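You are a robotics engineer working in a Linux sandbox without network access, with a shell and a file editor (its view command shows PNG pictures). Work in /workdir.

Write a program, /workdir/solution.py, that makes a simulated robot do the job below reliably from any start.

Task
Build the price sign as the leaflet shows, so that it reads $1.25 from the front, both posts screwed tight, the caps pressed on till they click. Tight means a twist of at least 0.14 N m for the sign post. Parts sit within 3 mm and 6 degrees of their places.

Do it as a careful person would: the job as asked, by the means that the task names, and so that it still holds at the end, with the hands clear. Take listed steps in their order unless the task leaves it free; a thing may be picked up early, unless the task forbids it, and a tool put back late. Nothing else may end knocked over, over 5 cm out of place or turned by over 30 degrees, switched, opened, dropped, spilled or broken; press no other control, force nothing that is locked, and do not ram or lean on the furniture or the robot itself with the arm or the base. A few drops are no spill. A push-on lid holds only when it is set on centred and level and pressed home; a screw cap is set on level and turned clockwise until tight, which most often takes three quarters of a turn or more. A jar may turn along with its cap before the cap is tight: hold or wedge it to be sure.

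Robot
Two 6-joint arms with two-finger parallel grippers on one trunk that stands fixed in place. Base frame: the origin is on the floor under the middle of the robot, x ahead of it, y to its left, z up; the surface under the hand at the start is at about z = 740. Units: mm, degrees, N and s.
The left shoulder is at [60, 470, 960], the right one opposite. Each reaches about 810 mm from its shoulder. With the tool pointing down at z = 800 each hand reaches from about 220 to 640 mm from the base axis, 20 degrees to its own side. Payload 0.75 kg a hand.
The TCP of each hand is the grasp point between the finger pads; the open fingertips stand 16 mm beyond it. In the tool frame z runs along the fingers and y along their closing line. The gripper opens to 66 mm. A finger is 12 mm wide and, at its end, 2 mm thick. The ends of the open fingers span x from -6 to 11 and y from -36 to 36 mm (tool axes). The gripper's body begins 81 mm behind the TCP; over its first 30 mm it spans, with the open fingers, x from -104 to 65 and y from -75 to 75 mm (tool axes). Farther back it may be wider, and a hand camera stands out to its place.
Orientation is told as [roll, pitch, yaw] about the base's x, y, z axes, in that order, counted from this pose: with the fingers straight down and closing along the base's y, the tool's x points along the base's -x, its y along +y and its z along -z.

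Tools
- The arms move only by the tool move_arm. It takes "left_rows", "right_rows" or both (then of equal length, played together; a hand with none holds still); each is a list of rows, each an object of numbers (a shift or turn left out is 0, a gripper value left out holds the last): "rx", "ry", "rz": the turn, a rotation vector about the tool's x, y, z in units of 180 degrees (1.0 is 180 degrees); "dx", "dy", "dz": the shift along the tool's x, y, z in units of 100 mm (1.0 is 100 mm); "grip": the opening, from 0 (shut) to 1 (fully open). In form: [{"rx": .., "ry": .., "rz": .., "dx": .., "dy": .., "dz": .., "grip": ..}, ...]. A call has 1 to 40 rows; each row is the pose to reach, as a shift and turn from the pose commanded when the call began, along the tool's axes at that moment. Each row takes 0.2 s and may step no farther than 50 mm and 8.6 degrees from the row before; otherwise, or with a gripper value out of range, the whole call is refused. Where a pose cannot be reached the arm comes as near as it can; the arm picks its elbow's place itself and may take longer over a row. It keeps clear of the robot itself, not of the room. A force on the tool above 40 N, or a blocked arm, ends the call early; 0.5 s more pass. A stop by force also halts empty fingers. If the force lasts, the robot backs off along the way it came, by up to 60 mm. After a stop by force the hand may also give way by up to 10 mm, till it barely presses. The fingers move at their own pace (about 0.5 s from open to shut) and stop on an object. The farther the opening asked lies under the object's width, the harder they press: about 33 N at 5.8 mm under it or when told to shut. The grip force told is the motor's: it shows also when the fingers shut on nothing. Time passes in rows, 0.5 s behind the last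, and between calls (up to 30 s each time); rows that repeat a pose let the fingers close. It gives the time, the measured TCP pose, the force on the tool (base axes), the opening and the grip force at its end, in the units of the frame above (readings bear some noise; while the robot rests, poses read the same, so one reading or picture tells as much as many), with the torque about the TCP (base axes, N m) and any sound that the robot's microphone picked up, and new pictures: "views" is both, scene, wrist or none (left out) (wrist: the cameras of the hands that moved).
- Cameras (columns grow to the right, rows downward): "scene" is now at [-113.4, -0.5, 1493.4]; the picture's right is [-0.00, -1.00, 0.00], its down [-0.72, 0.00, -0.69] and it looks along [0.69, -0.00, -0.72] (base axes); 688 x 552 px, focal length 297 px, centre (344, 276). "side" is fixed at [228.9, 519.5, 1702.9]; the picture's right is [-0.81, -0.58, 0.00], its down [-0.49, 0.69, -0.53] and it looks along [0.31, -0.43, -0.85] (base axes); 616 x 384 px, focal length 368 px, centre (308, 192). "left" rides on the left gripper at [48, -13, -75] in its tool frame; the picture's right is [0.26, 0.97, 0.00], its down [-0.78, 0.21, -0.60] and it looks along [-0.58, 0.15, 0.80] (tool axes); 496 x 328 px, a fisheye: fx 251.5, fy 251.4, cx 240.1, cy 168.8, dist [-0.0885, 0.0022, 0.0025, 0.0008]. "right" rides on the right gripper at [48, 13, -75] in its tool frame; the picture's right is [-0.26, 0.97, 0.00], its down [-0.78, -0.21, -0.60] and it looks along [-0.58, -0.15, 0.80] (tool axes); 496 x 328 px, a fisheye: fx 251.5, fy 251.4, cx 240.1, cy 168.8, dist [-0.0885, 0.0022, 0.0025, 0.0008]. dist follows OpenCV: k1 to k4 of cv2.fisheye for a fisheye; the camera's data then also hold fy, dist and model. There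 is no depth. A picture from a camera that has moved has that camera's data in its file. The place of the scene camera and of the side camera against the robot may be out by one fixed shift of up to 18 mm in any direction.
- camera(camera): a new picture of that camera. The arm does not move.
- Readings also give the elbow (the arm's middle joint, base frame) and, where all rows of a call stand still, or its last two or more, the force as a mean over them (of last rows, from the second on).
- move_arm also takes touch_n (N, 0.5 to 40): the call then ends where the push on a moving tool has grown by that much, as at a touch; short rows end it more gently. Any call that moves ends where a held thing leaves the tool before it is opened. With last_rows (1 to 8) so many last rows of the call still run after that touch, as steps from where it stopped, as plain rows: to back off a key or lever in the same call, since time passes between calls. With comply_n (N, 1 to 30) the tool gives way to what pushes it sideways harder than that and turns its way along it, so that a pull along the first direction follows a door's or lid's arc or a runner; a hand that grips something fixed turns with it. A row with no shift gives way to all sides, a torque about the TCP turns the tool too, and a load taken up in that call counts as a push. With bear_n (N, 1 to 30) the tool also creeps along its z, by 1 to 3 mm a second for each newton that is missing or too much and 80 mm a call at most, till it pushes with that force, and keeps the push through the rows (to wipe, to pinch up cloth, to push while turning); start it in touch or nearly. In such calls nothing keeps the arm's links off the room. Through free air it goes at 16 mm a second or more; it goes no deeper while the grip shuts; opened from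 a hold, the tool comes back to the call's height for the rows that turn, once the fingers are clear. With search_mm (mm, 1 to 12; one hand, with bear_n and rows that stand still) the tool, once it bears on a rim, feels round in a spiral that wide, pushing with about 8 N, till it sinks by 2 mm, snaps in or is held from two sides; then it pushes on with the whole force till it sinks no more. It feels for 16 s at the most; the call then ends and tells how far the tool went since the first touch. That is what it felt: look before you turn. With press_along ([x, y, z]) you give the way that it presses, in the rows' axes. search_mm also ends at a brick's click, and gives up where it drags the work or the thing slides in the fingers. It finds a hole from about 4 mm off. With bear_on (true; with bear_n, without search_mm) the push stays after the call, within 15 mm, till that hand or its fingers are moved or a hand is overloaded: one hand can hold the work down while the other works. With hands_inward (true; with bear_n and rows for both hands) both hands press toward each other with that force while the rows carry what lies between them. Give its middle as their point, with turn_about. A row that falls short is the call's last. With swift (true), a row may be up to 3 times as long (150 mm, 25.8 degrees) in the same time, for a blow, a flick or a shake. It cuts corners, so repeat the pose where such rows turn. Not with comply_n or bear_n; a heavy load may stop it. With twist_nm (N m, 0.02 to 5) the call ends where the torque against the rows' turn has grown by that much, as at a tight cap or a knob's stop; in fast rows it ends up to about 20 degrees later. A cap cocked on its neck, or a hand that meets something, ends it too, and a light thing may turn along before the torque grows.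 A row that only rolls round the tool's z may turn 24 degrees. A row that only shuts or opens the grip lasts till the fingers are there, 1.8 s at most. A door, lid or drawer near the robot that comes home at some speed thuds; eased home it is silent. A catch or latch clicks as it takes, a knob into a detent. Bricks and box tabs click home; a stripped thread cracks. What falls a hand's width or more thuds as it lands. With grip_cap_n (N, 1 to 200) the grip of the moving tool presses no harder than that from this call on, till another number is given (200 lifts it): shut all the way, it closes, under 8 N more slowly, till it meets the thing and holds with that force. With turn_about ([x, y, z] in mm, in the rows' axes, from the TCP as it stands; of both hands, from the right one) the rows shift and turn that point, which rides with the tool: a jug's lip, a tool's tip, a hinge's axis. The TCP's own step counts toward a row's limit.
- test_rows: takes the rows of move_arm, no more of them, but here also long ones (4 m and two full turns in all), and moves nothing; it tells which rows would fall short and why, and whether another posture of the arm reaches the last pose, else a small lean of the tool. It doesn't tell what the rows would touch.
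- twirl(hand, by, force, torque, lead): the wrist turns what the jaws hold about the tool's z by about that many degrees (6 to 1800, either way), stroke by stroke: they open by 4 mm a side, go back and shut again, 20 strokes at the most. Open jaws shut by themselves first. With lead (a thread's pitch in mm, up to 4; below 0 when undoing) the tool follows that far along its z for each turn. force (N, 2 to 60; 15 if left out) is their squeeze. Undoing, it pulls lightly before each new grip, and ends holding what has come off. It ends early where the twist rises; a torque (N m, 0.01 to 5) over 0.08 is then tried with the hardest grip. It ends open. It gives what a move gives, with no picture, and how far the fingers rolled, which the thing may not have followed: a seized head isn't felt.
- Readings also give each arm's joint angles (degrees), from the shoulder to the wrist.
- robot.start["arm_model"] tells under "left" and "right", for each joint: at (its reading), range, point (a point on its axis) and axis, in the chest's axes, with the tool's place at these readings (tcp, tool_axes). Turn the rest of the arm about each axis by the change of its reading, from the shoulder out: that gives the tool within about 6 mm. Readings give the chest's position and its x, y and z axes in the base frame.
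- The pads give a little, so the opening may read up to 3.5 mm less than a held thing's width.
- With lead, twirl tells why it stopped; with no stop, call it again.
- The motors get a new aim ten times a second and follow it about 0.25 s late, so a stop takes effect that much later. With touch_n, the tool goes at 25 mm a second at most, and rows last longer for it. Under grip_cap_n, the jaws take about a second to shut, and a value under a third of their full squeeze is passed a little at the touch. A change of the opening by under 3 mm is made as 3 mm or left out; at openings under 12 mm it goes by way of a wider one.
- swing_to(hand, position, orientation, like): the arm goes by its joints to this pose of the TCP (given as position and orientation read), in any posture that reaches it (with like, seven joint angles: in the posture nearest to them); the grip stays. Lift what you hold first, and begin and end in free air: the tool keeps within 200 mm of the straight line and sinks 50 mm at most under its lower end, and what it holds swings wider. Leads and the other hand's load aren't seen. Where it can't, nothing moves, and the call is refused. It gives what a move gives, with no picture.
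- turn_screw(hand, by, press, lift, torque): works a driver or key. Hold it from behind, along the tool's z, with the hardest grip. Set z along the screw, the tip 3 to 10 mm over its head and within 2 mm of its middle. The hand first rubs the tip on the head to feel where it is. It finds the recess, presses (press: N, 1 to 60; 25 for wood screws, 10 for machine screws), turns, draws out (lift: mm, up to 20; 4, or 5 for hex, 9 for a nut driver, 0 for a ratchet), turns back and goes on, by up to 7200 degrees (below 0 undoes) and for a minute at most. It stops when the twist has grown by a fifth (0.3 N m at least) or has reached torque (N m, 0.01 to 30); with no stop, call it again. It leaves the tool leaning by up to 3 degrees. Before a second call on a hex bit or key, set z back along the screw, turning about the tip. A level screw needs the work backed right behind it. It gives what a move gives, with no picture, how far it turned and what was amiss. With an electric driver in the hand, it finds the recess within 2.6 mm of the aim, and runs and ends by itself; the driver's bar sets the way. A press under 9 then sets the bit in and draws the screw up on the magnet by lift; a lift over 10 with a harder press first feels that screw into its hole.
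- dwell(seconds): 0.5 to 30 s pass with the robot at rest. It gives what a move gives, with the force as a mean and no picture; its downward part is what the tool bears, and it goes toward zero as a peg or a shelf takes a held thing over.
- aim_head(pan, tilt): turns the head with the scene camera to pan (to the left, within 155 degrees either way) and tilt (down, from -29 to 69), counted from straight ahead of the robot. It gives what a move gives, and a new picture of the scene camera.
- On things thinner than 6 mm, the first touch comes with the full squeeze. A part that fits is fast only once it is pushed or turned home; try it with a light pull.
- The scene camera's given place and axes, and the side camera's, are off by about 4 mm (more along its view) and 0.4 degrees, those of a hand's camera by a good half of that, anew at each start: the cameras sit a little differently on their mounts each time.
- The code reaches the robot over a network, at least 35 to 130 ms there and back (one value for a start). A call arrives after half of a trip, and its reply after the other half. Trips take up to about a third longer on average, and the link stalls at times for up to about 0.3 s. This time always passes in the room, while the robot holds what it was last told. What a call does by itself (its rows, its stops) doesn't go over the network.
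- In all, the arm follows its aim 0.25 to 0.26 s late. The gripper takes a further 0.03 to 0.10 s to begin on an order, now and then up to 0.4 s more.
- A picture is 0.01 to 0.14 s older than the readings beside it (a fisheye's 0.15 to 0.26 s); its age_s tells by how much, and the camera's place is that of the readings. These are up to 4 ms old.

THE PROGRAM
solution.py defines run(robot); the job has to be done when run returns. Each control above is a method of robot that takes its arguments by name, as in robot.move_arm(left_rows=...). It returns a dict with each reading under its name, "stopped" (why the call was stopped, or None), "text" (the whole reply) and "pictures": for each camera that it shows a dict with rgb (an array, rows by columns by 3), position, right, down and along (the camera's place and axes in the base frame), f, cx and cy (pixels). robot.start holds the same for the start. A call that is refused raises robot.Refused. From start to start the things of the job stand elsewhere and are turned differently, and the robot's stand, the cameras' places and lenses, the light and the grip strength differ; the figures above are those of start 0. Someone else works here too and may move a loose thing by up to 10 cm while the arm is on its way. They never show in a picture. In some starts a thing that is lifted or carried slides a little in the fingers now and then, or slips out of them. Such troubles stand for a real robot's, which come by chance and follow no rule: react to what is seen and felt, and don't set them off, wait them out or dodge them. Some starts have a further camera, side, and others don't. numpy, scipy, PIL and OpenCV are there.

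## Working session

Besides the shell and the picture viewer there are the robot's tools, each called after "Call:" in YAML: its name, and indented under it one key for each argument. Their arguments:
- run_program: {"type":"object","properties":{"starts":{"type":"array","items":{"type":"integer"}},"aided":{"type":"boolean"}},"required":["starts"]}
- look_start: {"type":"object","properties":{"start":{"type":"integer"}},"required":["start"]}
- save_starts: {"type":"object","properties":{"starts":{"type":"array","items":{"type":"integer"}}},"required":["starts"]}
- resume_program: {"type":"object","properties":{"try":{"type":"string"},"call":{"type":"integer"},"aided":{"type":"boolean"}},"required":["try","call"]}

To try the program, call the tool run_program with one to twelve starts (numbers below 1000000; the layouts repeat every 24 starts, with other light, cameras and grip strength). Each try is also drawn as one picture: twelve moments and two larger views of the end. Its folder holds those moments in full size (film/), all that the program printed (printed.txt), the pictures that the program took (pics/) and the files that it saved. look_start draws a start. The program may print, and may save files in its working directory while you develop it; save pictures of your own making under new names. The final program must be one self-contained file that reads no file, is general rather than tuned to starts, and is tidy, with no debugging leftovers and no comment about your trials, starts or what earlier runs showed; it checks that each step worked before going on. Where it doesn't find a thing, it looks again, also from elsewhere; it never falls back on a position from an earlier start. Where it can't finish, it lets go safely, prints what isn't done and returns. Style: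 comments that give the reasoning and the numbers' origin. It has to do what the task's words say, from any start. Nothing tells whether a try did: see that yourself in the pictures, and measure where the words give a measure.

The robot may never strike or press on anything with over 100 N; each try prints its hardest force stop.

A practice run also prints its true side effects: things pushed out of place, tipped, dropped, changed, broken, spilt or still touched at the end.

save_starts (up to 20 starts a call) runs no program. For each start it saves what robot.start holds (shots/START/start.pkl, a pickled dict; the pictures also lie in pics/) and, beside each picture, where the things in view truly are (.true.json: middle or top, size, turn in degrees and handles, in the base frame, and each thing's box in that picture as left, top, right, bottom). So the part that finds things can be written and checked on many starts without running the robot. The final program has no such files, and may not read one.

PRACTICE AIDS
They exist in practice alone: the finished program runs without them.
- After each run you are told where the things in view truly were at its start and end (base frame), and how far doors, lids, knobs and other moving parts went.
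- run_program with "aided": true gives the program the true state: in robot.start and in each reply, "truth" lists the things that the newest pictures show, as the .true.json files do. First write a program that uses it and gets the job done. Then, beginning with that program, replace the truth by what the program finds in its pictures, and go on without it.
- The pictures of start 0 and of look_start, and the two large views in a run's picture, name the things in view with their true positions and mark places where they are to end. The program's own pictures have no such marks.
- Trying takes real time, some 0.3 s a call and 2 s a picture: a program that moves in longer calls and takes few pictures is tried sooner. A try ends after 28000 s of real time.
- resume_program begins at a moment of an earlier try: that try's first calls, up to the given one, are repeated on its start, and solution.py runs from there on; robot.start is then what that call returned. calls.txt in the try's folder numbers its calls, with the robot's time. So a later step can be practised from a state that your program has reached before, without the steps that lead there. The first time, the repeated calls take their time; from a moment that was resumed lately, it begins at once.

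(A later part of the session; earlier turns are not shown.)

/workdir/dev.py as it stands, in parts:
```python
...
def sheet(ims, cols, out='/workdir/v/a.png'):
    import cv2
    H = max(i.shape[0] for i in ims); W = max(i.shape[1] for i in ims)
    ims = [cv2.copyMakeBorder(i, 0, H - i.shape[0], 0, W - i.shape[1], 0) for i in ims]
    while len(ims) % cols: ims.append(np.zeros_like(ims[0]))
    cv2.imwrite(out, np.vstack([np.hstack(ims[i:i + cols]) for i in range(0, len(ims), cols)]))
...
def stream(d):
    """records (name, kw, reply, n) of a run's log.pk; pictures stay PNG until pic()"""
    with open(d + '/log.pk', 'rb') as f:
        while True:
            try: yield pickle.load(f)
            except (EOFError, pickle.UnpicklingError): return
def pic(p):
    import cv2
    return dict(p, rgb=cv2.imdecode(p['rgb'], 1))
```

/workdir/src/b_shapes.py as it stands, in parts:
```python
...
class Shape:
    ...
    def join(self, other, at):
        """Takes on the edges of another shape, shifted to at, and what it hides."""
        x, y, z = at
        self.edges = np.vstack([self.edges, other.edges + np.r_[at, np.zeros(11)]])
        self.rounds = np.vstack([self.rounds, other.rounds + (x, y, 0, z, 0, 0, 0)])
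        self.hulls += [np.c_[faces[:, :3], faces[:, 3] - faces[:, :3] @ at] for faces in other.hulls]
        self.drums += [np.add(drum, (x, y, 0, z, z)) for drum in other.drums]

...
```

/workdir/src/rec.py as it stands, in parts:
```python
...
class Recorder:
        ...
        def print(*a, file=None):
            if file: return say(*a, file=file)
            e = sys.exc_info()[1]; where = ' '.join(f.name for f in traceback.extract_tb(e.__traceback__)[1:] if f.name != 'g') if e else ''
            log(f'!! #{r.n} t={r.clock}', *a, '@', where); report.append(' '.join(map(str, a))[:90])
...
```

```bash
cd /workdir && cat src/h_room.py; cat t119.py
```

```text
# ---------------------------------------------------------------------------
# The room: what is in the way, free paths, and looking.
# ---------------------------------------------------------------------------

# The robot's own deck, the wall on the left at its nearest, and the leaflets that lean back behind the kit.
FIXTURES = [(Shape().block((-400, 185), (-700, 700), (600, 835), 60), pose()),
            (Shape().block((-400, 1100), (648, 800), (600, 1600), 200), pose()),
            (Shape().solid([(x, y, z) for x, z in ((748, TABLE), (1000, TABLE), (880, 1015), (1000, 1015))
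                            for y in (-280, 400)], 60), pose())]
NEIGHBOUR_KIT = Shape().block((270, 1000), (-330, 330), (0, 150), 60)  # in the tile rack's frame
# A standing post tips at a touch, so it is given a berth: a wide one on long moves, which are the least exact.
POST_BERTH = {wary: Shape().pillar(0, 0, 40 if wary else 20, 0, POST_TOP + 10) for wary in (False, True)}
REST = {hand: joints(hand, pose((265, -ROLL_SIGN[hand] * 430, 1040), tool_axes())) for hand in HANDS}


class Room(Rig):
    def __init__(self, robot):
        super().__init__(robot)
        self.bodies = []

    def add(self, kind, place, sigma, parent=None):
        self.bodies.append(self.belief.add(Body(kind, place, parent), sigma))
        return self.bodies[-1]

    def all(self, *kinds):
        return [body for body in self.bodies if body.kind in kinds]

    def obstacles(self, arm, skip=(), wary=False, other_arm=True):
        """What the arm must not touch."""
        found = FIXTURES + [(NEIGHBOUR_KIT, rack.pose) for rack in self.all("rack")]
        for body in self.bodies:
            if body not in skip and not body.rides_on(arm) and (other_arm or not body.rides_on(self.other(arm))):
                loose_post = body.kind == "post" and body.parent is None
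                found.append((POST_BERTH[wary] if loose_post else body.shape, body.pose))
        return found + self.other(arm).solids() if other_arm else found

    def room(self, arm, q, obstacles, far, opening=None):
        """The clearance of the arm, and of what it holds, in a posture."""
        solids = arm.solids(q, opening)
        if arm.held is not None:
            solids.append((arm.held.shape, arm.pose_at(q) @ arm.held.place))
        return clearance(solids, obstacles, min(far, above_table(solids)))

    def free(self, arm, path, obstacles, margin, ends):
        """Whether a path of postures keeps the margin; over its ends it may be as tight as they are."""
        tools = [forward(arm.hand, q) for q in path]
        travel = np.cumsum([length((B - A)[:2, 3]) + 2 * length(gap(A, B)[3:]) for A, B in zip(tools[:1] + tools, tools)])
        needed = np.minimum(margin, np.minimum(ends[0] + 0.1 * travel, ends[1] + 0.1 * (travel[-1] - travel)) - 2)
        order = sorted(range(len(path)), key=lambda i: i % 4)
        return all(self.room(arm, path[i], obstacles, margin) >= needed[i] for i in order)

    def route(self, arm, goal, wary):
        """Postures from here to the goal, by way of postures that lift the hand as little as will do."""
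        obstacles, margin = self.obstacles(arm, wary=wary), 35 if wary else 14
        ends = [self.room(arm, q, obstacles, margin) for q in (arm.q, goal)]
        if wary and min(ends) < 0:
            obstacles = self.obstacles(arm)
            ends = [self.room(arm, q, obstacles, margin) for q in (arm.q, goal)]
        # The hand is wide, so it may have to roll before it sets out or after it has arrived.
        detours = (lambda a, b: [], lambda a, b: [np.r_[a[:5], b[5]]], lambda a, b: [np.r_[b[:5], a[5]]])
        for (back, lifts), detour in itertools.product(((0, (40, 80, 130)), (0, (40,)), (50, (40, 80))), detours):
            up, down = ladder(arm.hand, arm.q, back, lifts), ladder(arm.hand, goal, 0, lifts)
            for i, j in sorted(itertools.product(range(len(up)), range(len(down))), key=sum):
                path = joint_line(up[:i + 1] + detour(up[i], down[j]) + down[j::-1])
                if self.free(arm, path, obstacles, margin, ends):
                    return path[1:]
        return None

    def travel(self, arm, goal, opening=None, onward=0.0):
        """Goes to a posture or a true tool pose by a free path. The other arm gives way, also for
        the stretch that the tool is to go onward from there."""
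        q = arm.aim(goal) if np.ndim(goal) == 2 else goal
        if reserve(q) < -6:
            raise Stuck("a pose is out of the %s arm's reach" % arm.hand)
        self.make_room(arm, [q, joints(arm.hand, forward(arm.hand, q) @ pose((0, 0, onward)))])
        path = self.route(arm, q, True)
        if path is None:
            self.withdraw(self.other(arm))
            path = self.route(arm, q, True) or self.route(arm, q, False)
        if path is None:
            raise Stuck("no free path for the %s arm" % arm.hand)
        stopped = self.follow(arm, path, 150 if arm.held else 200, opening)
        if stopped:
            raise Stuck("the %s arm was stopped: %s" % (arm.hand, stopped))

    def make_room(self, arm, postures):
        other = self.other(arm)
        if any(clearance(arm.solids(q, FULL_OPENING), other.solids(), 40) < 40 for q in postures if q is not None):
            self.withdraw(other)

    def withdraw(self, arm):
        if np.abs(arm.q - REST[arm.hand]).max() < 5:
            return
        path = self.route(arm, REST[arm.hand], True) or self.route(arm, REST[arm.hand], False)
        if path is None or self.follow(arm, path, 200):
            raise Stuck("the %s arm could not withdraw" % arm.hand)

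    def picture(self, arm):
        view = View(self.robot.camera(camera=arm.hand)["pictures"][arm.hand])
        mask_fingers(view, arm.camera.place, arm.opening)
        return view

    def riders(self, body):
        return [other for other in self.bodies if other is not body and other.rides_on(body)]

    def whole(self, body):
        """The shape of a body with all that stands in it. These parts are square to it, or turned about."""
        shape = Shape()
        for part in [body] + self.riders(body):
            shape.join(part.shape, gap(body.pose, part.pose)[:3])
        return shape

    def hiders(self, camera, body, whole=False):
        found = [(other.shape, other.pose) for other in self.bodies
                 if not (other is body or other.missing or whole and other.rides_on(body))]
        for arm in self.arms.values():
            if arm is not camera.parent:
                found += [solid for solid in arm.solids() if solid[0] is not LENS_SOLID]
        return found + FIXTURES[:1]

    def slack(self, body):
        """How far a body may have been displaced unnoticed, as a covariance."""
        if isinstance(body.parent, Arm):  # flat pads let it slide and turn in their plane
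            return spread_about(inverse(body.place), sigmas((3, 0.5, 3), (1, 6, 1)) * flushness(body))
        if body.parent is None:
            return on_table(body, 6.0, 3.0)
        return np.diag((sigmas((1.5, 1.0, 2.0), 2.0) if body.play is None else body.play) ** 2)

    def widened(self, match, view, camera, body, hiders, **options):
        """In place of a poor match, a clearly better one that has the body displaced. A held part may also have
        sunk between the pads, as far as its top stands above their ends; only that hand's camera sees this for sure."""
        start = place = body.place
        down = -body.pose[2, :3]
        held = carry(body.parent.pose, (0, 0, FINGERTIP))[2] if camera.parent and body.parent is camera.parent else np.inf
        for sunk in np.arange(0, max(carry(body.pose, body.shape.skin)[:, 2].max() - held, 1), 12):
            if match.share < 0.68:
                body.place = start @ pose(sunk * down)
                wider = self.belief.match(view, camera, body, hiders, self.slack(body), **options)
                if wider and wider.share > max(0.7, match.share + 0.15) and len(wider.outline.pixels) > 30:
                    match, place = wider, body.place
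        body.place = place
        return match

    def study(self, view, camera):
        """Fits all that a picture shows. Gives the matches."""
        back, matches = inverse(camera.pose), {}
        near = [body for body in self.bodies if not body.missing and length((back @ body.pose)[:3, 3]) < NEAR]
        # Large, clear things first: once they have placed the camera, small ones are not mistaken.
        near.sort(key=lambda body: FITTING_ORDER.index(body.kind))
        # One straight edge is easily taken for the next, so things with parts in them are first placed as a whole.
        holders = [body for body in near if body.parent is None and self.riders(body)]
        for body in holders:
            hiders, options = self.hiders(camera, body, True), dict(shape=self.whole(body), trueness=0.7)
            match = self.belief.match(view, camera, body, hiders, **options)
            if match and len(match.outline.pixels) > 70:
                matches[body] = match = self.widened(match, view, camera, body, hiders, **options)
                if match.share > 0.6:
                    self.belief.accept(match, camera, body)
        for first_round in (True, False):
            for body in list(near):
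                hiders = self.hiders(camera, body)
                match = self.belief.match(view, camera, body, hiders)
                if match is None:
                    if not first_round or matches:
                        near.remove(body)
                    continue
                if first_round and (match.share < 0.7 or match.reach > 10 and len(match.outline.pixels) < 70):
                    continue
                if body not in holders:
                    match = self.widened(match, view, camera, body, hiders)
                if match.share >= (SEEN if match.reach <= 10 else 0.6):
                    self.belief.accept(match, camera, body)
                matches.setdefault(body, match)
                near.remove(body)
        return matches

    def calibrate_camera(self, arm):
        """The open fingers show how the camera sits on the hand."""
        view = View(self.robot.camera(camera=arm.hand)["pictures"][arm.hand])
        fingers = Shape()
        fingers.edges = np.vstack([FINGER_OUTLINE[side].edges + np.eye(14)[1] * side * arm.opening / 2
                                   for side in (-1, 1)])
        hand = self.belief.add(Body("fingers", pose(), arm), np.zeros(6))
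        match = self.belief.match(view, arm.camera, hand, [], shape=fingers)
        if match and match.share > SEEN:
            self.belief.accept(match, arm.camera, hand)


NEAR = 480.0  # farther things are too small in a picture to be measured
SEEN = 0.45  # the share of a thing's outline that has to be found; clutter gives up to about 0.35


def flushness(body):
    """A card lies flush with the pads, so it is better known out of their plane than a thick part is."""
    return np.where(sigmas((0, 1, 0), (1, 0, 1)) * body.kind.endswith("card"), 0.25, 1.0)


def on_table(body, shift, angle):
    """The covariance of a thing that may have slid and turned on the table by so many mm and degrees."""
    rise, tilt = (0.1, 0.05) if upright(body.place) else (0.5, 0.5)
    angle = 0.0 if upright(body.place) and body.kind in ROUND else angle
    return spread_about(pose(R=body.place[:3, :3].T), sigmas((shift, shift, rise), (tilt, tilt, angle)))


FITTING_ORDER = ["base", "rack", "stand", "header card", "tile rail", "grooved rail", "foot card", "tile",
                 "point tile", "cap", "post"]


def above_table(solids):
    return min(np.min(shape.skin @ T[2, :3]) + T[2, 3] for shape, T in solids) - TABLE


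def ladder(hand, q, back, lifts):
    """Ever higher postures: the tool goes back along its fingers, then straight up, drawn in as far as the arm's
    reach requires; from there on the whole arm swings up."""
    T, rungs = forward(hand, q) @ pose((0, 0, -back)), [q]
    inward = unit((SHOULDER[hand] - T[:3, 3] + T[:3, 2] * WRIST_TO_TCP) * (1, 1, 0))
    for by in (0, *lifts) if back else lifts:
        lifted = (joints(hand, shifted(T, by * (UP + share * inward))) for share in (0, 0.25, 0.5))
        rungs += [p for p in lifted if reserve(p) >= min(0, reserve(q)) and np.abs(p - q).max() < 100][:1]
    while len(rungs) < 7 and rungs[-1][1] - 8 > LOWEST[1]:
        rungs.append(rungs[-1] - (0, 8, 0, 0, 0, 0))
    return rungs


def joint_line(corners):
    path = [corners[0]]
    for a, b in zip(corners, corners[1:]):
        span = np.abs(b - a) @ (9, 9, 7, 2.5, 3.5, 1.8)  # about how many mm the hand's far points move
        if span > 1e-6:
            path += list(np.linspace(a, b, int(span / 22) + 2)[1:])
    return path if len(path) > 1 else path * 2


# replays the searches for a lost body in the pictures of a run
from t112 import *
import cv2
def looks(d,lo,hi):
    pics={}
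    for name,kw,r,k in stream(d):
        if name=='camera': pics={k:r['pictures'],**{a:b for a,b in pics.items() if a>k-4}}
        if name=='note' and kw=='before' and r[0] in pics and lo<=r[0]<=hi and r[1]!='scene':
            J=load(r[2]); a=J.arms[r[1]]; v=View(pic(pics[r[0]][r[1]])); mask_fingers(v,a.camera.place,a.opening)
            yield r[0],J,a,v
if __name__=='__main__':
    d='/workdir/runs/'+sys.argv[1]; ims=[]
    mo=Finding.made_out
    def made_out(self,body,place,view,camera,hiders):
        out=mo(self,body,place,view,camera,hiders); print('   made_out',state_of(place),out is not None,slot_contrast(view,camera,body.kind,place,hiders),rail_ends(view,camera,place,hiders).tolist()); return out
    Finding.made_out=made_out
    for n,J,a,v in looks(d,int(sys.argv[2]),int(sys.argv[3])):
        J.study(v,a.camera); b=[b for b in J.bodies if b.lost][0]
        print(n,a.hand,[(round(float(s),2),state_of(p).tolist()) for s,p in J.sightings(b,v,a.camera)]); print(J.search(b,v,a.camera))
        ims.append(cv2.resize(v.rgb[::-1,::-1,::-1].astype(np.uint8),None,fx=1,fy=1))
    sheet(ims,3)
```

```bash
cd /workdir && cat t112.py; cat src/c_view.py src/d_hand.py; ls runs/034_start227 runs/034_start227/dbg | head -30
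```

```text
from jb import *
def load(blob):
    class U(pickle.Unpickler):
        def persistent_load(self,k): return globals()[k[1]] if k[0]=='g' else SHAPES[k[1]] if k[0]=='s' else None if k[0]=='r' else []
    return U(io.BytesIO(zlib.decompress(blob))).load()
def fit(J,v,cam,b,slack,**k):
    m=J.belief.match(v,cam,b,J.hiders(cam,b,'shape' in k),slack,**k)
    return m, b.pose@nudge(m.moved) if m else None
if __name__=='__main__':
  for d,(miss,ls) in pickle.load(open('/tmp/head.pk','rb')).items():
    s=d.replace('start','')+' '+' '.join(miss.split()[:3])
    for n,h,blob,p in ls:
        J=load(blob); a=J.arms[h]; v=View(pic(p)); mask_fingers(v,a.camera.place,a.opening)
        card,rail=J.all('header card')[0],J.all('grooved rail')[0]; seat=J.header_seat()
        own=a.held is card
        mc,pc=fit(J,v,a.camera,card,np.diag(sigmas((1,1.5,1),0.6)**2))
        mr,pr=fit(J,v,a.camera,rail,np.diag(sigmas((1,1.5,1),0.3)**2))
        s+=' | '+('own' if own else 'obs')
        for m in (mc,mr): s+=' %.2f/%d d(%.1f %.1f %.1f) sd%.2f'%(m.share,len(m.outline.pixels),*( (m.moved[:3]*( (1,1,1) if m is mc or abs(yaw_of(rail.place))<90 else (-1,-1,1)))),np.sqrt(m.after[1,1])) if m else ' none'
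        if mc and mr: s+=' => y %.1f z %.1f'%tuple(gap(pr@seat.place,pc)[1:3])
    print(s)
# ---------------------------------------------------------------------------
# Pictures, and fitting shapes to the edges in them.
# ---------------------------------------------------------------------------

GAMMA = 2.2


def ramp(value, low, high):
    return np.clip((value - low) / (high - low), 0.0, 1.0)


def traits(rgb):
    """For each stuff a number that is high on it; ratios, so that the light's strength drops out."""
    r, g, b = rgb[..., 0], rgb[..., 1], rgb[..., 2]
    blue = (b - r) / (b + r + 20)
    dark = -np.log((r + g + b) / 3 + 12)
    red = (r - np.maximum(g, b) - 0.7 * np.maximum(g - b, 0)) / (r + g + 20)  # near 0 on the table's wood
    return np.stack([blue, (np.minimum(r, g) - b) / (g + b + 20), red, dark, np.log(np.minimum(r, b) + 12),
                     0 * r, blue + 0.3 * dark, blue], -1)


class View:
    """One picture with its lens."""

    def __init__(self, picture):
        self.rgb = np.asarray(picture["rgb"], np.float32)
        self.height, self.width = self.rgb.shape[:2]
        # The lens blurs light, not pixel values, so edges lie true only with the gamma taken out.
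        self.light = cv2.GaussianBlur(self.rgb ** GAMMA, (0, 0), 0.6)
        self.f = np.array([picture["f"], picture.get("fy", picture["f"])])
        self.dist = picture.get("dist")
        self.centre = np.array([picture["cx"], picture["cy"]]) - (0.5 if self.dist is None else 0.0)
        u, _, v = np.linalg.svd(np.array([picture["right"], picture["down"], picture["along"]], float).T)
        self.given = pose(picture["position"], u @ v)
        self.likeness = None
        self.usable = np.zeros((self.height, self.width), bool)
        self.usable[3:-3, 3:-3] = True
        if self.dist is not None:
            rows, columns = np.mgrid[:self.height, :self.width]
            self.usable &= np.hypot(columns - self.centre[0], rows - self.centre[1]) < 245  # the image circle

    def _bent(self, angle):
        return angle * np.polyval(np.r_[self.dist[::-1], 1.0], angle * angle)

    def project(self, P):
        if self.dist is None:
            return P[..., :2] / np.maximum(P[..., 2:], 1e-3) * self.f + self.centre
        radius = np.maximum(length(P[..., :2]), 1e-9)
        angle = np.minimum(np.arctan2(radius, P[..., 2]), 1.5)
        return P[..., :2] * (self._bent(angle) / radius)[..., None] * self.f + self.centre

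    def rays(self, pixels):
        d = (np.asarray(pixels, float) - self.centre) / self.f
        if self.dist is None:
            return unit(np.concatenate([d, np.ones_like(d[..., :1])], -1))
        angles = np.linspace(0, 1.5, 600)
        angle = np.interp(length(d), self._bent(angles), angles)[..., None]
        return np.concatenate([unit(d) * np.sin(angle), np.cos(angle)], -1)

    def sees(self, pixels):
        u, v = np.round(pixels).astype(int).T
        inside = (u >= 0) & (u < self.width) & (v >= 0) & (v < self.height)
        return inside & self.usable[np.clip(v, 0, self.height - 1), np.clip(u, 0, self.width - 1)]

    def sample(self, image, pixels):
        pixels = pixels.astype(np.float32)
        return cv2.remap(image, pixels[..., 0], pixels[..., 1], cv2.INTER_LINEAR, borderMode=cv2.BORDER_REPLICATE)


class Outline:
    """The edge samples of one shape as a view should show them, and the edges found across each."""

    def __init__(self, view, shape, place, hiders=(), spacing=3.0):
        """place and the hiders' places are poses in the camera's frame."""
        self.view = view
        found = shape.seen_from(inverse(place)[:3, 3])
        P = carry(place, found[:, :3])
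        pixels = view.project(P)
        keep = (P[:, 2] > 5) & view.sees(pixels)
        for other, where in ((shape, place), *hiders):
            back = inverse(where)
            keep[keep] = ~other.hides(back[:3, 3], carry(back, P[keep]), -0.25 if other is shape else 0.4)
        along = view.project(P + found[:, 3:6] @ place[:3, :3].T * 0.1) - pixels
        keep &= length(along) * 10 * length(P) / view.f[0] > 0.2  # an edge seen end-on has no direction
        # One sample to a cell, as close neighbours tell the same.
        index = np.flatnonzero(keep)
        index = index[np.argsort(found[index, 10], kind="stable")]
        cells = np.floor(pixels[index] / spacing).astype(int)
        index = index[np.unique(cells[:, 0] * 4096 + cells[:, 1], return_index=True)[1]]
        found, P, self.pixels, along = found[index], P[index], pixels[index], unit(along[index])
        normal = np.c_[along[:, 1], -along[:, 0]]
        outward = view.project(P + found[:, 6:9] @ place[:3, :3].T * 0.1) - self.pixels
        self.normal = normal * np.where(np.sum(normal * outward, 1) < 0, -1, 1)[:, None]
        self.points, self.stuff, self.kind = found[:, :3], found[:, 9].astype(int), found[:, 10].astype(int)
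        # Pixels along the normal for each mm and degree that the shape moves in its own axes.
        slope = np.stack([np.sum((view.project(P + axis * 0.1) - self.pixels) * self.normal, 1) * 10
                          for axis in place[:3, :3].T], 1)
        self.slope = np.c_[slope, np.radians(np.cross(self.points, slope))]

    def search(self, reach):
        """For each sample the four likeliest edges within reach pixels: offsets and weights."""
        n, view = len(self.pixels), self.view
        self.offsets, self.weights = np.zeros((n, 4)), np.zeros((n, 4))
        if not n:
            return self
        steps = np.arange(-reach - 3.5, reach + 3.6, 0.5)
        line = self.pixels[:, None] + steps[None, :, None] * self.normal[:, None]
        side = (self.normal[:, ::-1] * (1, -1))[:, None]
        light = sum(view.sample(view.light, line + k * side) for k in (-1.2, 0, 1.2)) / 3
        # A fallen post shades off into its own shadow, so only its hue has an edge.
        light = np.where(self.stuff[:, None, None] == SILVER, 255 ** GAMMA * unit(light), light)

        def at(values, by):
            """The values so many pixels outward of each place that is tried for the edge."""
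            return values[:, 6 + round(2 * by):len(steps) - 6 + round(2 * by)]

        before, middle, after = (length(at(light, by + 0.5) - at(light, by - 0.5)) for by in (-0.5, 0, 0.5))
        colour = light ** (1 / GAMMA)
        contrast = length(at(colour, 0.5) - at(colour, -0.5)) / np.sqrt(3)
        curve = np.minimum(before - 2 * middle + after, -1e-6)
        offsets = steps[6:-6] + np.clip((before - after) / (4 * curve), -0.25, 0.25)
        weights = ramp(contrast / np.sqrt((at(colour, -1.5) + at(colour, 1.5)).mean(2) / 2 + 25), 0.12, 0.7)
        weights *= (middle >= before) & (middle > after) & view.sees(at(line, 0).reshape(-1, 2)).reshape(n, -1)
        # A bright background washes the colour out of a rim, so the stuff may show only farther in.
        trait = traits(colour)
        weights *= np.maximum(self._agreement(at(trait, -1.5), at(trait, 1.5)),
                              self._agreement(at(trait, -3), at(trait, 1.5)) * 0.6 * (self.kind == 0)[:, None])
        best = np.argsort(-weights, axis=1)[:, :4]
        self.offsets, self.weights = np.take_along_axis(offsets, best, 1), np.take_along_axis(weights, best, 1)
        return self

    def found(self):
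        """The share of the samples that lie on an edge. Creases, which the light may hide, count less;
        a long thing that fits but for its ends lies elsewhere."""
        counts = np.where(self.kind == 0, 1.0, 0.2)
        hit = ramp((self.weights * (np.abs(self.offsets) < 1.0)).max(1), 0.05, 0.25)
        share, ends = hit @ counts / max(counts.sum(), 1.0), counts * (unit(self.slope[:, :3])[:, 0] ** 2 > 0.4)
        return float(min(share, hit @ ends / ends.sum() + 0.25) if ends.sum() > 8 else share)

    def _agreement(self, inside, outside):
        """How well the traits on both sides of an edge suit the sample's stuff and kind."""
        stuff, kind = self.stuff[:, None], self.kind[:, None]
        own_in, own_out = (np.take_along_axis(t, stuff[..., None], 2)[..., 0] for t in (inside, outside))
        # Per stuff: the trait's value from which it is that stuff, and its drop at a clear outline.
        start = np.array([0.0, 0.25, 0.06, -5.0, 4.0, -9.0, -1.75, -0.25])[stuff]
        width = np.array([0.12, 0.15, 0.08, 0.35, 0.4, 1.0, 0.12, 0.12])[stuff]
        drop = np.array([0.12, 0.15, 0.1, 0.25, 0.2, 1.0, 0.1, 0.07])[stuff]
        is_in, is_out = ramp(own_in, start, start + width), ramp(own_out, start, start + width)
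        outline = np.where(stuff == CHROME, 0.7, is_in * (0.15 + 0.85 * ramp(own_in - own_out, 0.2 * drop, drop)))
        crease = 0.5 * is_in * is_out
        hole = is_in * ramp(outside[..., DARK] - inside[..., DARK], 0.05, 0.25)
        return np.choose(kind, [outline, crease, hole])


CLUTTER = 0.08  # the weight of "no edge of mine is here"
EDGE_NOISE = 0.9  # pixels; about twice an edge's scatter, as neighbouring samples err alike


def edge_likelihood(offsets, weights, moved, sigma):
    return weights * np.exp(-0.5 * ((offsets - moved[..., None]) / sigma) ** 2)


def settle(slope, offsets, weights, mean, spread, start, sigmas, noise):
    """Expectation-maximisation: the step x, drawn from (mean, spread), that puts the samples on edges.
    Gives x, its covariance and a score."""
    x, prior = start, np.linalg.inv(spread)
    for sigma in sigmas:
        like = edge_likelihood(offsets, weights, slope @ x, sigma)
        share = like / (CLUTTER + like.sum(1, keepdims=True)) / max(noise, sigma) ** 2
        firmness = prior + (slope * share.sum(1)[:, None]).T @ slope
        x = np.linalg.solve(firmness, prior @ mean + slope.T @ (share * offsets).sum(1))
    like = edge_likelihood(offsets, weights, slope @ x, sigmas[-1])
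    # Neighbouring samples are not independent, so the evidence is counted at a third.
    score = np.log1p(like.sum(1) / CLUTTER).sum() / 3 - 0.5 * (x - mean) @ prior @ (x - mean)
    return x, np.linalg.inv(firmness), score


def best_start(slope, offsets, weights, mean, spread, noise, tries=2500):
    """The best of many random steps from the prior, each of the most promising ones settled first."""
    rng = np.random.default_rng(0)
    steps = rng.standard_normal((tries, len(spread))) * rng.uniform(0.3, 1.3, (tries, 1))
    root = np.linalg.cholesky(spread)
    steps[0] = np.linalg.solve(root, -mean)
    penalty = 0.5 * np.sum(steps ** 2, 1)
    steps = mean + steps @ root.T
    few = rng.permutation(len(slope))[:160]
    like = edge_likelihood(offsets[few], weights[few], steps @ slope[few].T, 2.5).sum(2)
    scores = np.log1p(like / CLUTTER).sum(1) / 3 - penalty
    results = [settle(slope, offsets, weights, mean, spread, steps[i], (3, 2.5, 2, 1.5, 1.2, 1, 0.8, 0.8), noise)
               for i in {0, *np.argsort(-scores)[:12]}]
    return max(results, key=lambda result: result[2])[0]


# ---------------------------------------------------------------------------
# The gripper. A finger's points are (x, distance from its pad, z) in the tool's frame,
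# triangulated from the hand cameras' pictures at several openings.
# ---------------------------------------------------------------------------

MOUNT = {"left": pose((48.0, -13.0, -75.0), rot_z(75.15) @ rot_x(-36.64)),
         "right": pose((48.0, 13.0, -75.0), rot_z(104.85) @ rot_x(-36.64))}
FULL_OPENING = 66.0
PAD_MIDDLE, FINGERTIP = 3.0, 17.0  # x of the pads' middle and z of their ends
# Straight stretches of a finger's outline: from, to, outward direction.
FINGER_LINES = (((9.22, 3.52, 13.99), (17.89, 21.85, -28.78), (0.5, 0.7, 0.5)),
                ((9.57, 0.11, 16.99), (-0.41, 0.0, 16.71), (0.0, -1.0, 0.5)),
                ((-0.95, 0.0, 17.12), (-13.9, 3.59, -18.5), (-0.5, -1.0, 0.0)),
                ((-15.59, 4.06, -23.38), (-24.9, 6.68, -49.33), (-0.5, -1.0, 0.0)))
FINGER_BLADE = ((9.6, 0, 17), (-0.6, 0, 17), (9, 2.3, 17), (-0.6, 2.3, 17), (20, 26, -38), (-20, 26, -38),
                (21, 4, -40), (-33, 8, -72), (21, 6, -72), (21, 27, -72), (-33, 27, -72))
FINGER_KNUCKLE = [(20 + 9.5 * np.cos(a), y, -51 + 9.5 * np.sin(a)) for a in np.arange(10) * np.pi / 5 for y in (5, 26)]


def finger_shape(side):
    shape, mirror = Shape(), np.array([1.0, side, 1.0])
    for a, b, out in FINGER_LINES:
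        to_eye = unit(MOUNT["left"][:3, 3] * (1, 0, 1) - a)
        shape.line(a * mirror, b * mirror, (0.3 * unit(out) + to_eye) * mirror, (0.3 * unit(out) - to_eye) * mirror,
                   DARK)
    return shape


FINGER_OUTLINE = {side: finger_shape(side) for side in (-1, 1)}
FINGER_SOLID = {side: Shape().solid(np.array(FINGER_BLADE) * (1, side, 1), 8).solid(
    np.array(FINGER_KNUCKLE) * (1, side, 1), 12) for side in (-1, 1)}
# Behind the fingers: their bar, the motor, the bracket that stands out, and the wrist.
PALM_SOLID = (Shape().block((-25, 22), (-75, 75), (-111, -80), 12).block((-40, 20), (-20, 20), (-140, -85), 20)
              .block((-107, -40), (-26, 26), (-133, -92), 14).block((-32, 32), (-32, 32), (-228, -140), 20))
LENS_SOLID = Shape().block((-17, 17), (-17, 17), (-20, 8), 12)
UPPER_ARM_SOLID = Shape().block((-35, 35), (-45, 45), (-30, 330), 30).block((0, 90), (-50, 50), (265, 335), 30)
FOREARM_SOLID = Shape().block((-28, 28), (-36, 36), (0, FOREARM + 20), 20)


def finger_solids(tool, opening):
    return [(FINGER_SOLID[side], tool @ pose((0, side * opening / 2, 0))) for side in (-1, 1)]


def hand_solids(hand, tool, opening):
    return finger_solids(tool, opening) + [(PALM_SOLID, tool), (LENS_SOLID, tool @ pose(MOUNT[hand][:3, 3]))]


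def mask_fingers(view, mount, opening):
    """Takes the camera's own fingers, with a margin of about 3 pixels, out of the usable picture."""
    rows, columns = np.mgrid[0:view.height:2, 0:view.width:2]
    far = view.rays(np.c_[columns.ravel(), rows.ravel()] + 0.5) * 500
    hidden = np.zeros(len(far), bool)
    for shape, place in finger_solids(inverse(mount), opening):
        back = inverse(place)
        hidden |= shape.hides(back[:3, 3], carry(back, far), 0.3)
    hidden = cv2.dilate(hidden.reshape(rows.shape).astype(np.uint8), np.ones((3, 3), np.uint8))
    view.usable &= np.kron(hidden, np.ones((2, 2), np.uint8))[:view.height, :view.width] == 0


runs/034_start227:
calls.txt
ck
dbg
film
film.png
log.pk
log.txt
pics
printed.txt
solution.py

runs/034_start227/dbg:
0009_left.jpg
0012_right.jpg
0015_left.jpg
0018_left.jpg
0021_right.jpg
0024_right.jpg
0028_left.jpg
0031_left.jpg
0049_left.jpg
0052_left.jpg
0055_left.jpg
0078_left.jpg
0081_left.jpg
0084_left.jpg
0103_left.jpg
0106_left.jpg
0109_left.jpg
```

```bash
cd /workdir && cat > t122.py <<'EOF'
# collects hand/scene pictures in which a loose rail is in view, with its truth
from dev import *
import collections
for d in sorted(glob.glob('runs/034_*')+glob.glob('runs/036_start181')):
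    c=collections.OrderedDict()
    for name,kw,r,k in stream(d):
        if name=='camera':
            for t in r.get('truth') or []:
                if t['name'].endswith('rail') and t['centre'][2]<778 and (t['tilt']>1 or t['centre'][2]>753):
                    c.setdefault((t['name'][:4],tuple(t['centre']),t['yaw'],t['tilt']),[]).append('%d%s'%(k,kw['camera'][0]))
    for key,v in c.items(): print(d[-3:],key,len(v),' '.join(v[:14]))
print(t)
EOF
python t122.py | cut -c1-200
```

```text
224 ('tile', (377.0, -227.0, 776.0), -104.0, 0) 1 167r
224 ('tile', (382.0, -224.0, 775.0), -114.0, 0) 1 193r
224 ('tile', (260.0, -35.0, 776.0), 106.0, 1) 1 196r
224 ('groo', (457.0, -73.0, 777.0), 0.0, 0) 1 215r
224 ('groo', (431.0, -62.0, 775.0), -13.0, 0) 1 242r
224 ('groo', (344.0, -73.0, 772.0), 105.0, 2) 1 245r
224 ('tile', (263.0, -35.0, 777.0), 106.0, 0) 1 264r
224 ('tile', (266.0, -40.0, 776.0), 105.0, 0) 1 290r
224 ('tile', (265.0, -33.0, 774.0), 105.0, 1) 1 293r
224 ('groo', (345.0, -68.0, 775.0), 105.0, 0) 1 310r
224 ('groo', (339.0, -71.0, 776.0), 108.0, 0) 1 338r
224 ('groo', (345.0, -74.0, 773.0), -74.0, 1) 1 342r
224 ('tile', (264.0, -35.0, 774.0), 106.0, 0) 1 361r
224 ('tile', (268.0, -37.0, 775.0), 101.0, 0) 1 388r
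224 ('tile', (266.0, -33.0, 775.0), 106.0, 0) 1 391r
224 ('groo', (345.0, -73.0, 774.0), -75.0, 0) 1 408r
224 ('groo', (340.0, -69.0, 775.0), -83.0, 0) 1 433r
224 ('groo', (346.0, -75.0, 774.0), 105.0, 1) 1 436r
225 ('tile', (508.0, 62.0, 773.0), 102.0, 4) 1 107l
225 ('tile', (429.0, 1.0, 765.0), 107.0, 8) 65 113s 116l 117r 120s 123l 126l 129r 132l 135r 138r 141l 144r 147l 150r
226 ('tile', (382.0, -98.0, 772.0), 134.0, 0) 1 75r
226 ('tile', (354.0, -71.0, 773.0), 51.0, 0) 1 103r
226 ('tile', (319.0, -39.0, 776.0), -44.0, 1) 1 106r
226 ('groo', (513.0, -204.0, 774.0), -92.0, 0) 1 127r
226 ('groo', (520.0, -205.0, 775.0), -102.0, 0) 1 152r
226 ('groo', (320.0, -120.0, 775.0), 136.0, 1) 1 155r
226 ('tile', (320.0, -40.0, 774.0), -44.0, 0) 1 172r
226 ('tile', (318.0, -48.0, 773.0), -41.0, 0) 1 200r
226 ('tile', (320.0, -38.0, 773.0), -45.0, 1) 1 203r
226 ('groo', (323.0, -117.0, 776.0), 136.0, 0) 1 223r
226 ('groo', (322.0, -119.0, 777.0), 133.0, 0) 1 249r
226 ('groo', (322.0, -118.0, 776.0), 135.0, 1) 1 252r
226 ('tile', (320.0, -37.0, 774.0), -45.0, 1) 1 271r
226 ('tile', (325.0, -31.0, 770.0), -138.0, 2) 72 277s 280l 281r 283s 286l 289l 292l 295r 298r 301l 304r 307r 310l 313r
226 ('groo', (320.0, -118.0, 774.0), 135.0, 0) 1 485r
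226 ('tile', (325.0, -32.0, 770.0), -138.0, 2) 10 490s 493l 494r 497r 500s 503r 506l 509r 512r 516r
227 ('tile', (601.0, -23.0, 767.0), 11.0, 1) 1 139r
227 ('tile', (598.0, -22.0, 770.0), 14.0, 1) 1 168r
227 ('tile', (299.0, -60.0, 769.0), 120.0, 0) 1 171r
227 ('groo', (410.0, -190.0, 777.0), 91.0, 0) 1 190r
227 ('groo', (409.0, -192.0, 776.0), 112.0, 0) 1 216r
227 ('tile', (303.0, -57.0, 772.0), 120.0, 0) 1 238r
227 ('tile', (272.0, -46.0, 752.0), 77.0, 90) 90 244s 247l 248r 250s 253r 256r 259l 262r 265r 268l 271l 274l 277r 280l
227 ('groo', (384.0, -80.0, 773.0), -61.0, 1) 1 454r
227 ('groo', (370.0, -82.0, 764.0), -26.0, 6) 17 460s 463l 464r 467r 470r 473s 476r 479r 482l 485r 488r 491l 494l 497r
228 ('tile', (421.0, -272.0, 777.0), -64.0, 0) 1 153r
228 ('tile', (401.0, -194.0, 774.0), -129.0, 0) 1 179r
228 ('groo', (533.0, -259.0, 776.0), -86.0, 0) 1 201r
228 ('groo', (453.0, -189.0, 776.0), -77.0, 0) 1 229r
228 ('groo', (293.0, -125.0, 774.0), -60.0, 2) 1 232r
228 ('tile', (298.0, -24.0, 775.0), 120.0, 0) 1 251r
228 ('tile', (307.0, -15.0, 770.0), 24.0, 2) 72 257s 260l 261r 263s 266l 269l 272l 275r 278r 281l 284r 287l 290r 293r
228 ('groo', (293.0, -126.0, 776.0), -61.0, 0) 1 464r
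228 ('tile', (310.0, -19.0, 770.0), 26.0, 2) 19 469s 472l 473r 476r 479s 482l 485l 488l 491r 494r 497l 500r 503l 506r
229 ('tile', (384.0, -263.0, 775.0), 74.0, 0) 1 124r
229 ('tile', (377.0, -343.0, 776.0), 72.0, 0) 1 161r
229 ('groo', (467.0, -225.0, 775.0), -95.0, 1) 1 203r
229 ('groo', (412.0, -169.0, 776.0), -141.0, 0) 1 231r
229 ('groo', (322.0, -112.0, 776.0), -44.0, 0) 1 234r
229 ('tile', (323.0, -38.0, 772.0), -44.0, 0) 1 252r
229 ('tile', (320.0, -42.0, 772.0), -40.0, 0) 1 280r
229 ('tile', (323.0, -32.0, 773.0), -45.0, 1) 1 283r
229 ('groo', (322.0, -111.0, 776.0), -45.0, 0) 1 302r
229 ('groo', (323.0, -113.0, 775.0), -47.0, 0) 1 329r
229 ('groo', (323.0, -111.0, 773.0), -45.0, 1) 1 332r
229 ('tile', (323.0, -30.0, 773.0), -45.0, 0) 1 350r
229 ('tile', (320.0, -24.0, 772.0), -157.0, 89) 67 356s 359l 360r 362s 365l 368l 371l 374r 377r 380l 383r 386r 389l 392r
230 ('tile', (285.0, -103.0, 773.0), 96.0, 0) 1 100r
230 ('tile', (298.0, -61.0, 775.0), -60.0, 2) 1 133r
230 ('groo', (410.0, -192.0, 776.0), 66.0, 0) 1 154r
230 ('groo', (426.0, -206.0, 751.0), 19.0, 180) 7 160s 163l 164r 166s 169r 172r 175r
230 ('groo', (426.0, -207.0, 775.0), 19.0, 180) 1 182r
230 ('groo', (399.0, -101.0, 777.0), -60.0, 179) 1 185r
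230 ('groo', (404.0, -101.0, 774.0), -60.0, 180) 1 252r
230 ('groo', (406.0, -103.0, 751.0), -63.0, 180) 6 257s 260l 261r 264r 267r 270r
230 ('groo', (395.0, -98.0, 772.0), -61.0, 178) 1 280r
230 ('groo', (398.0, -95.0, 751.0), -61.0, 180) 16 286r 289r 292r 300r 305s 308l 309r 311s 314r 317r 320r 327r 331r 337r
230 ('tile', (301.0, -60.0, 775.0), 120.0, 0) 1 300r
230 ('tile', (302.0, -57.0, 777.0), 117.0, 1) 1 327r
230 ('tile', (298.0, -56.0, 774.0), -60.0, 1) 1 331r
230 ('groo', (396.0, -96.0, 775.0), -61.0, 180) 1 348r
230 ('groo', (402.0, -102.0, 774.0), 120.0, 178) 1 379r
230 ('groo', (402.0, -101.0, 751.0), 120.0, 180) 1 385r
231 ('tile', (361.0, -222.0, 777.0), -29.0, 0) 1 122r
231 ('tile', (359.0, -220.0, 773.0), -28.0, 0) 1 149r
231 ('tile', (318.0, -38.0, 777.0), 136.0, 1) 1 152r
231 ('groo', (537.0, -186.0, 773.0), -94.0, 0) 1 169r
231 ('groo', (456.0, -146.0, 775.0), -75.0, 0) 1 197r
231 ('groo', (319.0, -123.0, 773.0), 135.0, 1) 1 200r
231 ('tile', (319.0, -39.0, 775.0), 136.0, 0) 1 217r
231 ('tile', (366.0, 7.0, 750.0), 147.0, 180) 82 222s 225l 226r 228s 231r 234r 237l 240r 243l 246l 249r 252l 255r 258l
231 ('groo', (319.0, -120.0, 773.0), 135.0, 0) 1 428r
231 ('tile', (364.0, 9.0, 771.0), 148.0, 179) 1 463l
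231 ('tile', (340.0, -41.0, 750.0), 136.0, 180) 2 472l 476r
232 ('tile', (447.0, -61.0, 774.0), 73.0, 0) 1 39r
232 ('tile', (254.0, -64.0, 770.0), 105.0, 1) 1 42r
232 ('tile', (252.0, -64.0, 774.0), 105.0, 0) 1 180r
233 ('tile', (526.0, -290.0, 773.0), -79.0, 0) 1 79r
233 ('tile', (455.0, -176.0, 763.0), -138.0, 6) 65 85s 88l 89r 92s 95r 98r 101r 104r 107r 110r 113l 116l 120r 123r
234 ('groo', (346.0, -133.0, 776.0), -106.0, 0) 1 35r
234 ('groo', (335.0, -239.0, 773.0), 150.0, 1) 1 38r
234 ('tile', (484.0, -280.0, 774.0), -77.0, 0) 1 215r
234 ('tile', (473.0, -287.0, 752.0), -70.0, 90) 65 220s 223l 224r 227s 230r 233r 236r 239r 242r 245r 248r 251r 254l 257l
235 ('tile', (585.0, -62.0, 773.0), -8.0, 0) 1 169r
235 ('tile', (583.0, -82.0, 774.0), 6.0, 0) 1 195r
235 ('tile', (303.0, -41.0, 771.0), 120.0, 0) 1 198r
235 ('groo', (409.0, -170.0, 776.0), -91.0, 0) 1 217r
235 ('groo', (404.0, -141.0, 775.0), -132.0, 0) 1 243r
235 ('groo', (401.0, -79.0, 776.0), 120.0, 0) 1 246r
235 ('tile', (302.0, -40.0, 774.0), 120.0, 0) 1 263r
235 ('tile', (297.0, -48.0, 773.0), 115.0, 1) 1 292r
235 ('tile', (303.0, -43.0, 774.0), -60.0, 0) 1 296r
235 ('groo', (401.0, -81.0, 773.0), 120.0, 0) 1 313r
235 ('groo', (403.0, -81.0, 776.0), 119.0, 0) 1 340r
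235 ('tile', (301.0, -42.0, 773.0), -60.0, 1) 1 360r
235 ('tile', (302.0, -42.0, 773.0), -65.0, 0) 1 388r
235 ('tile', (302.0, -42.0, 773.0), 120.0, 0) 1 392r
235 ('groo', (400.0, -81.0, 774.0), -60.0, 0) 1 410r
235 ('groo', (404.0, -83.0, 775.0), -58.0, 0) 1 436r
235 ('groo', (401.0, -82.0, 775.0), 120.0, 2) 1 439r
181 ('tile', (387.0, -263.0, 777.0), 73.0, 0) 1 361r
181 ('tile', (298.0, -38.0, 774.0), -60.0, 1) 1 364r
181 ('tile', (301.0, -37.0, 771.0), -59.0, 0) 1 384l
181 ('groo', (473.0, -224.0, 777.0), -94.0, 0) 1 427r
181 ('groo', (458.0, -189.0, 752.0), -134.0, 90) 7 432l 433r 436s 439r 442r 445r 448r
181 ('groo', (457.0, -189.0, 776.0), -134.0, 90) 1 453r
181 ('groo', (298.0, -40.0, 774.0), 120.0, 91) 1 456r
181 ('groo', (300.0, -39.0, 752.0), 120.0, 90) 58 462r 465r 468r 475r 479r 480l 484r 485l 489r 490l 495l 496r 499r 502r
181 ('groo', (299.0, -38.0, 772.0), 120.0, 89) 1 647l
181 ('groo', (303.0, -40.0, 752.0), 121.0, 90) 1 1586l
{'name': 'three tile', 'centre': [588.0, -214.0, 780.0], 'size': [36.0, 6.0, 72.0], 'yaw': -90.0, 'tilt': 0, 'foot_top_z': [744.0, 816.0]}
```

```bash
cd /workdir && cat > t123.py <<'EOF'
# t123.py out run:n[,n..] ... : raw pictures
from dev import *
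import cv2
ims=[]
for a in sys.argv[2:]:
    run,ns=a.split(':'); ns=[int(n) for n in ns.split(',')]
    for name,kw,r,k in stream(glob.glob('runs/*_start'+run)[-1]):
        if name=='camera' and k in ns:
            p=pic(r['pictures'][kw['camera']]); im=p['rgb'][...,::-1]
            if kw['camera']!='scene': im=im[::-1,::-1]
            else: im=cv2.resize(im[150:396,160:532],(496,328),interpolation=cv2.INTER_CUBIC)
            im=(255*(im/255.)**0.75).astype(np.uint8).copy(); cv2.putText(im,'%s %d'%(run,k),(5,15),0,.5,(0,255,0)); ims.append(im)
        if k>max(ns): break
sheet(ims,int(sys.argv[1]))
EOF
python t123.py 4 181:436,439,442,445 230:169,172,175,264 231:231,234,237,240 234:230,233,236,239
```

```text
(no output)
```

View /workdir/v/a.png

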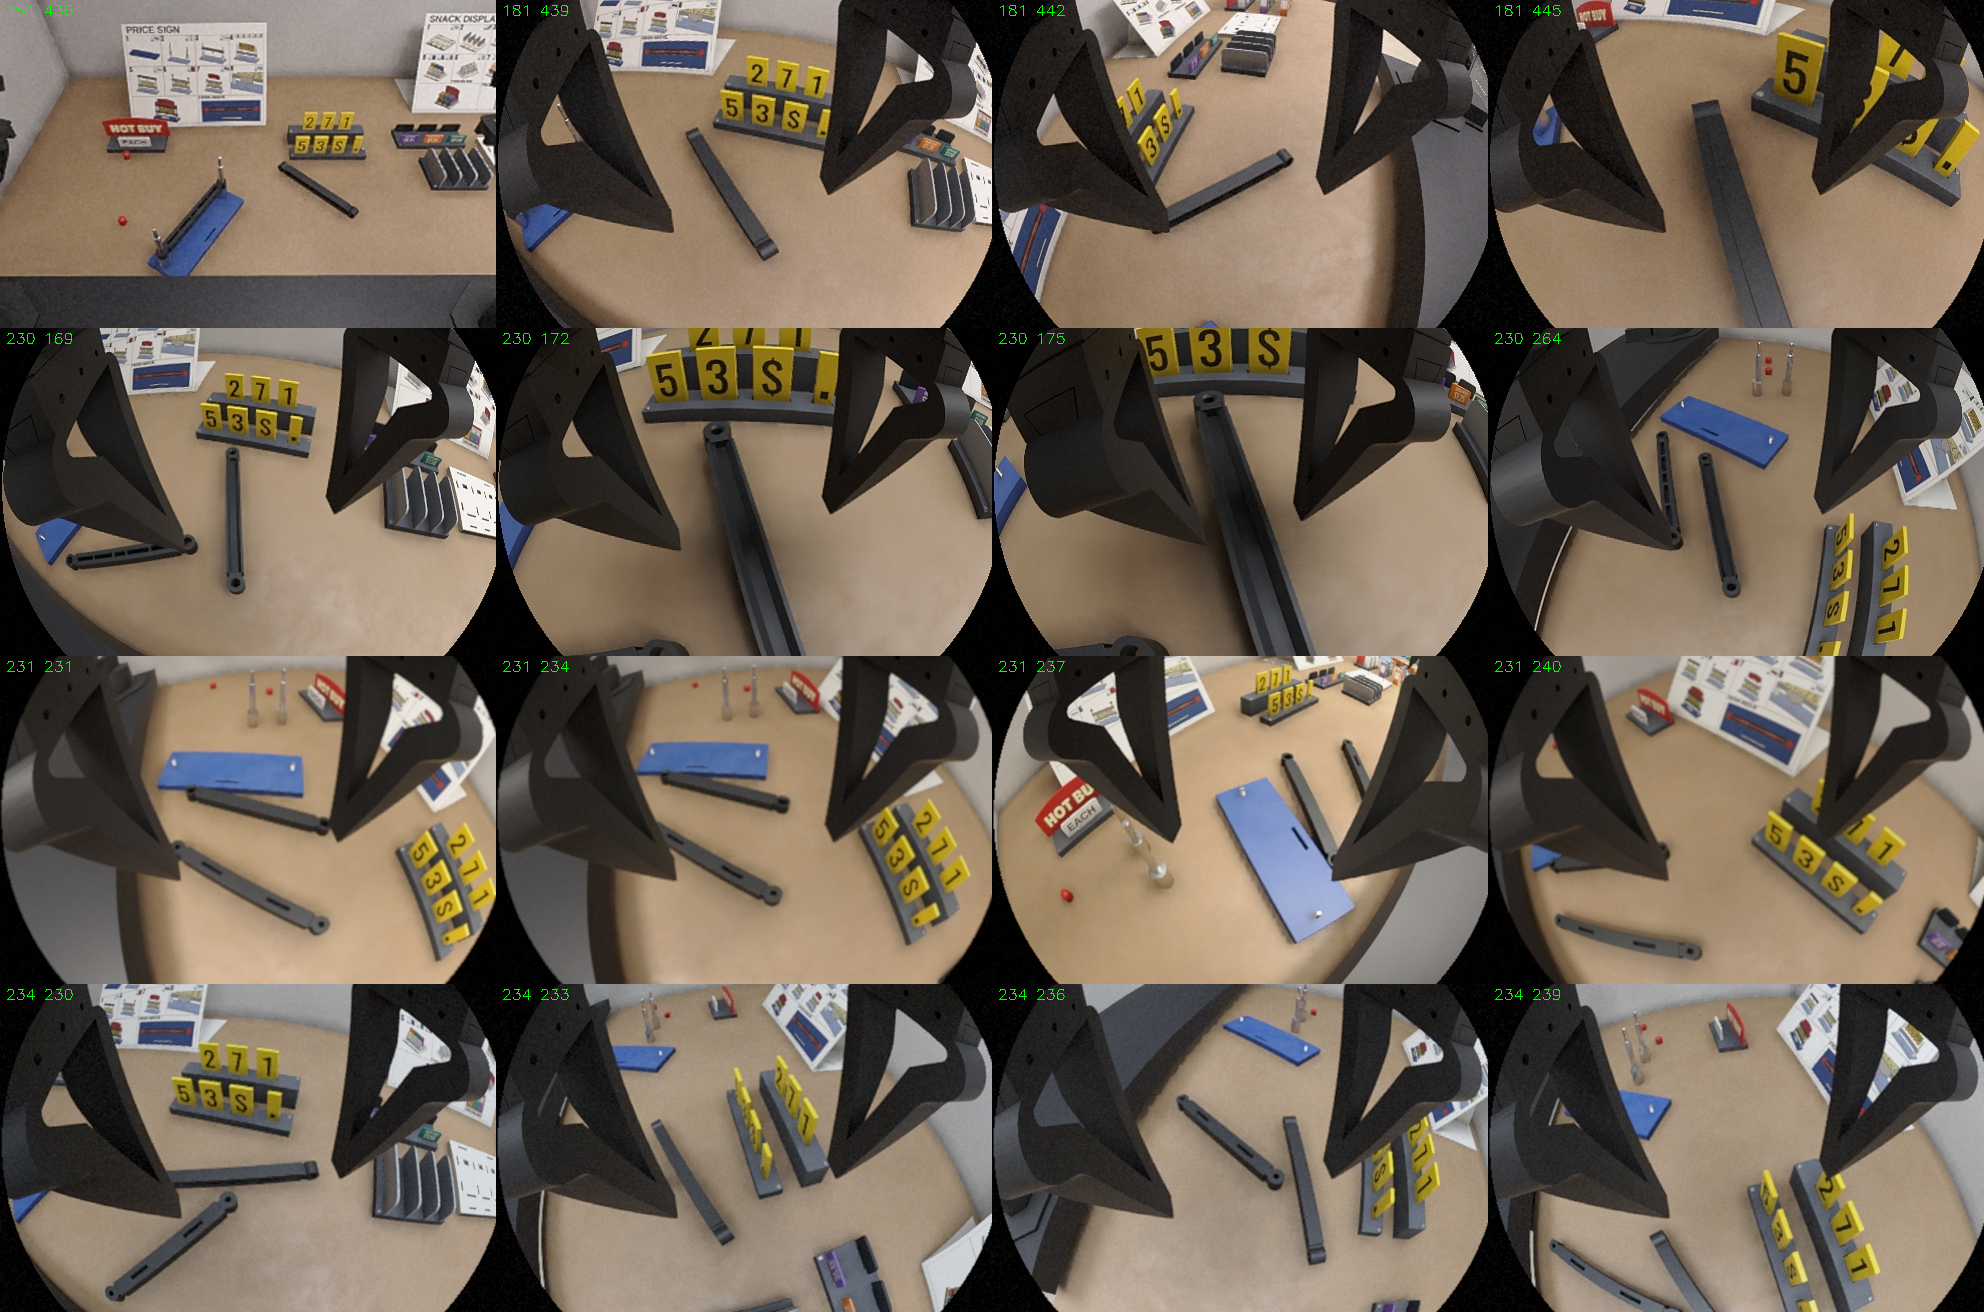

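```bash
cd /workdir && python t123.py 4 225:120,123,126,129 226:283,295,298,301 228:263,275,278,281 233:92,95,98,101 227:460,467,470,473
```

```text
(no output)
```

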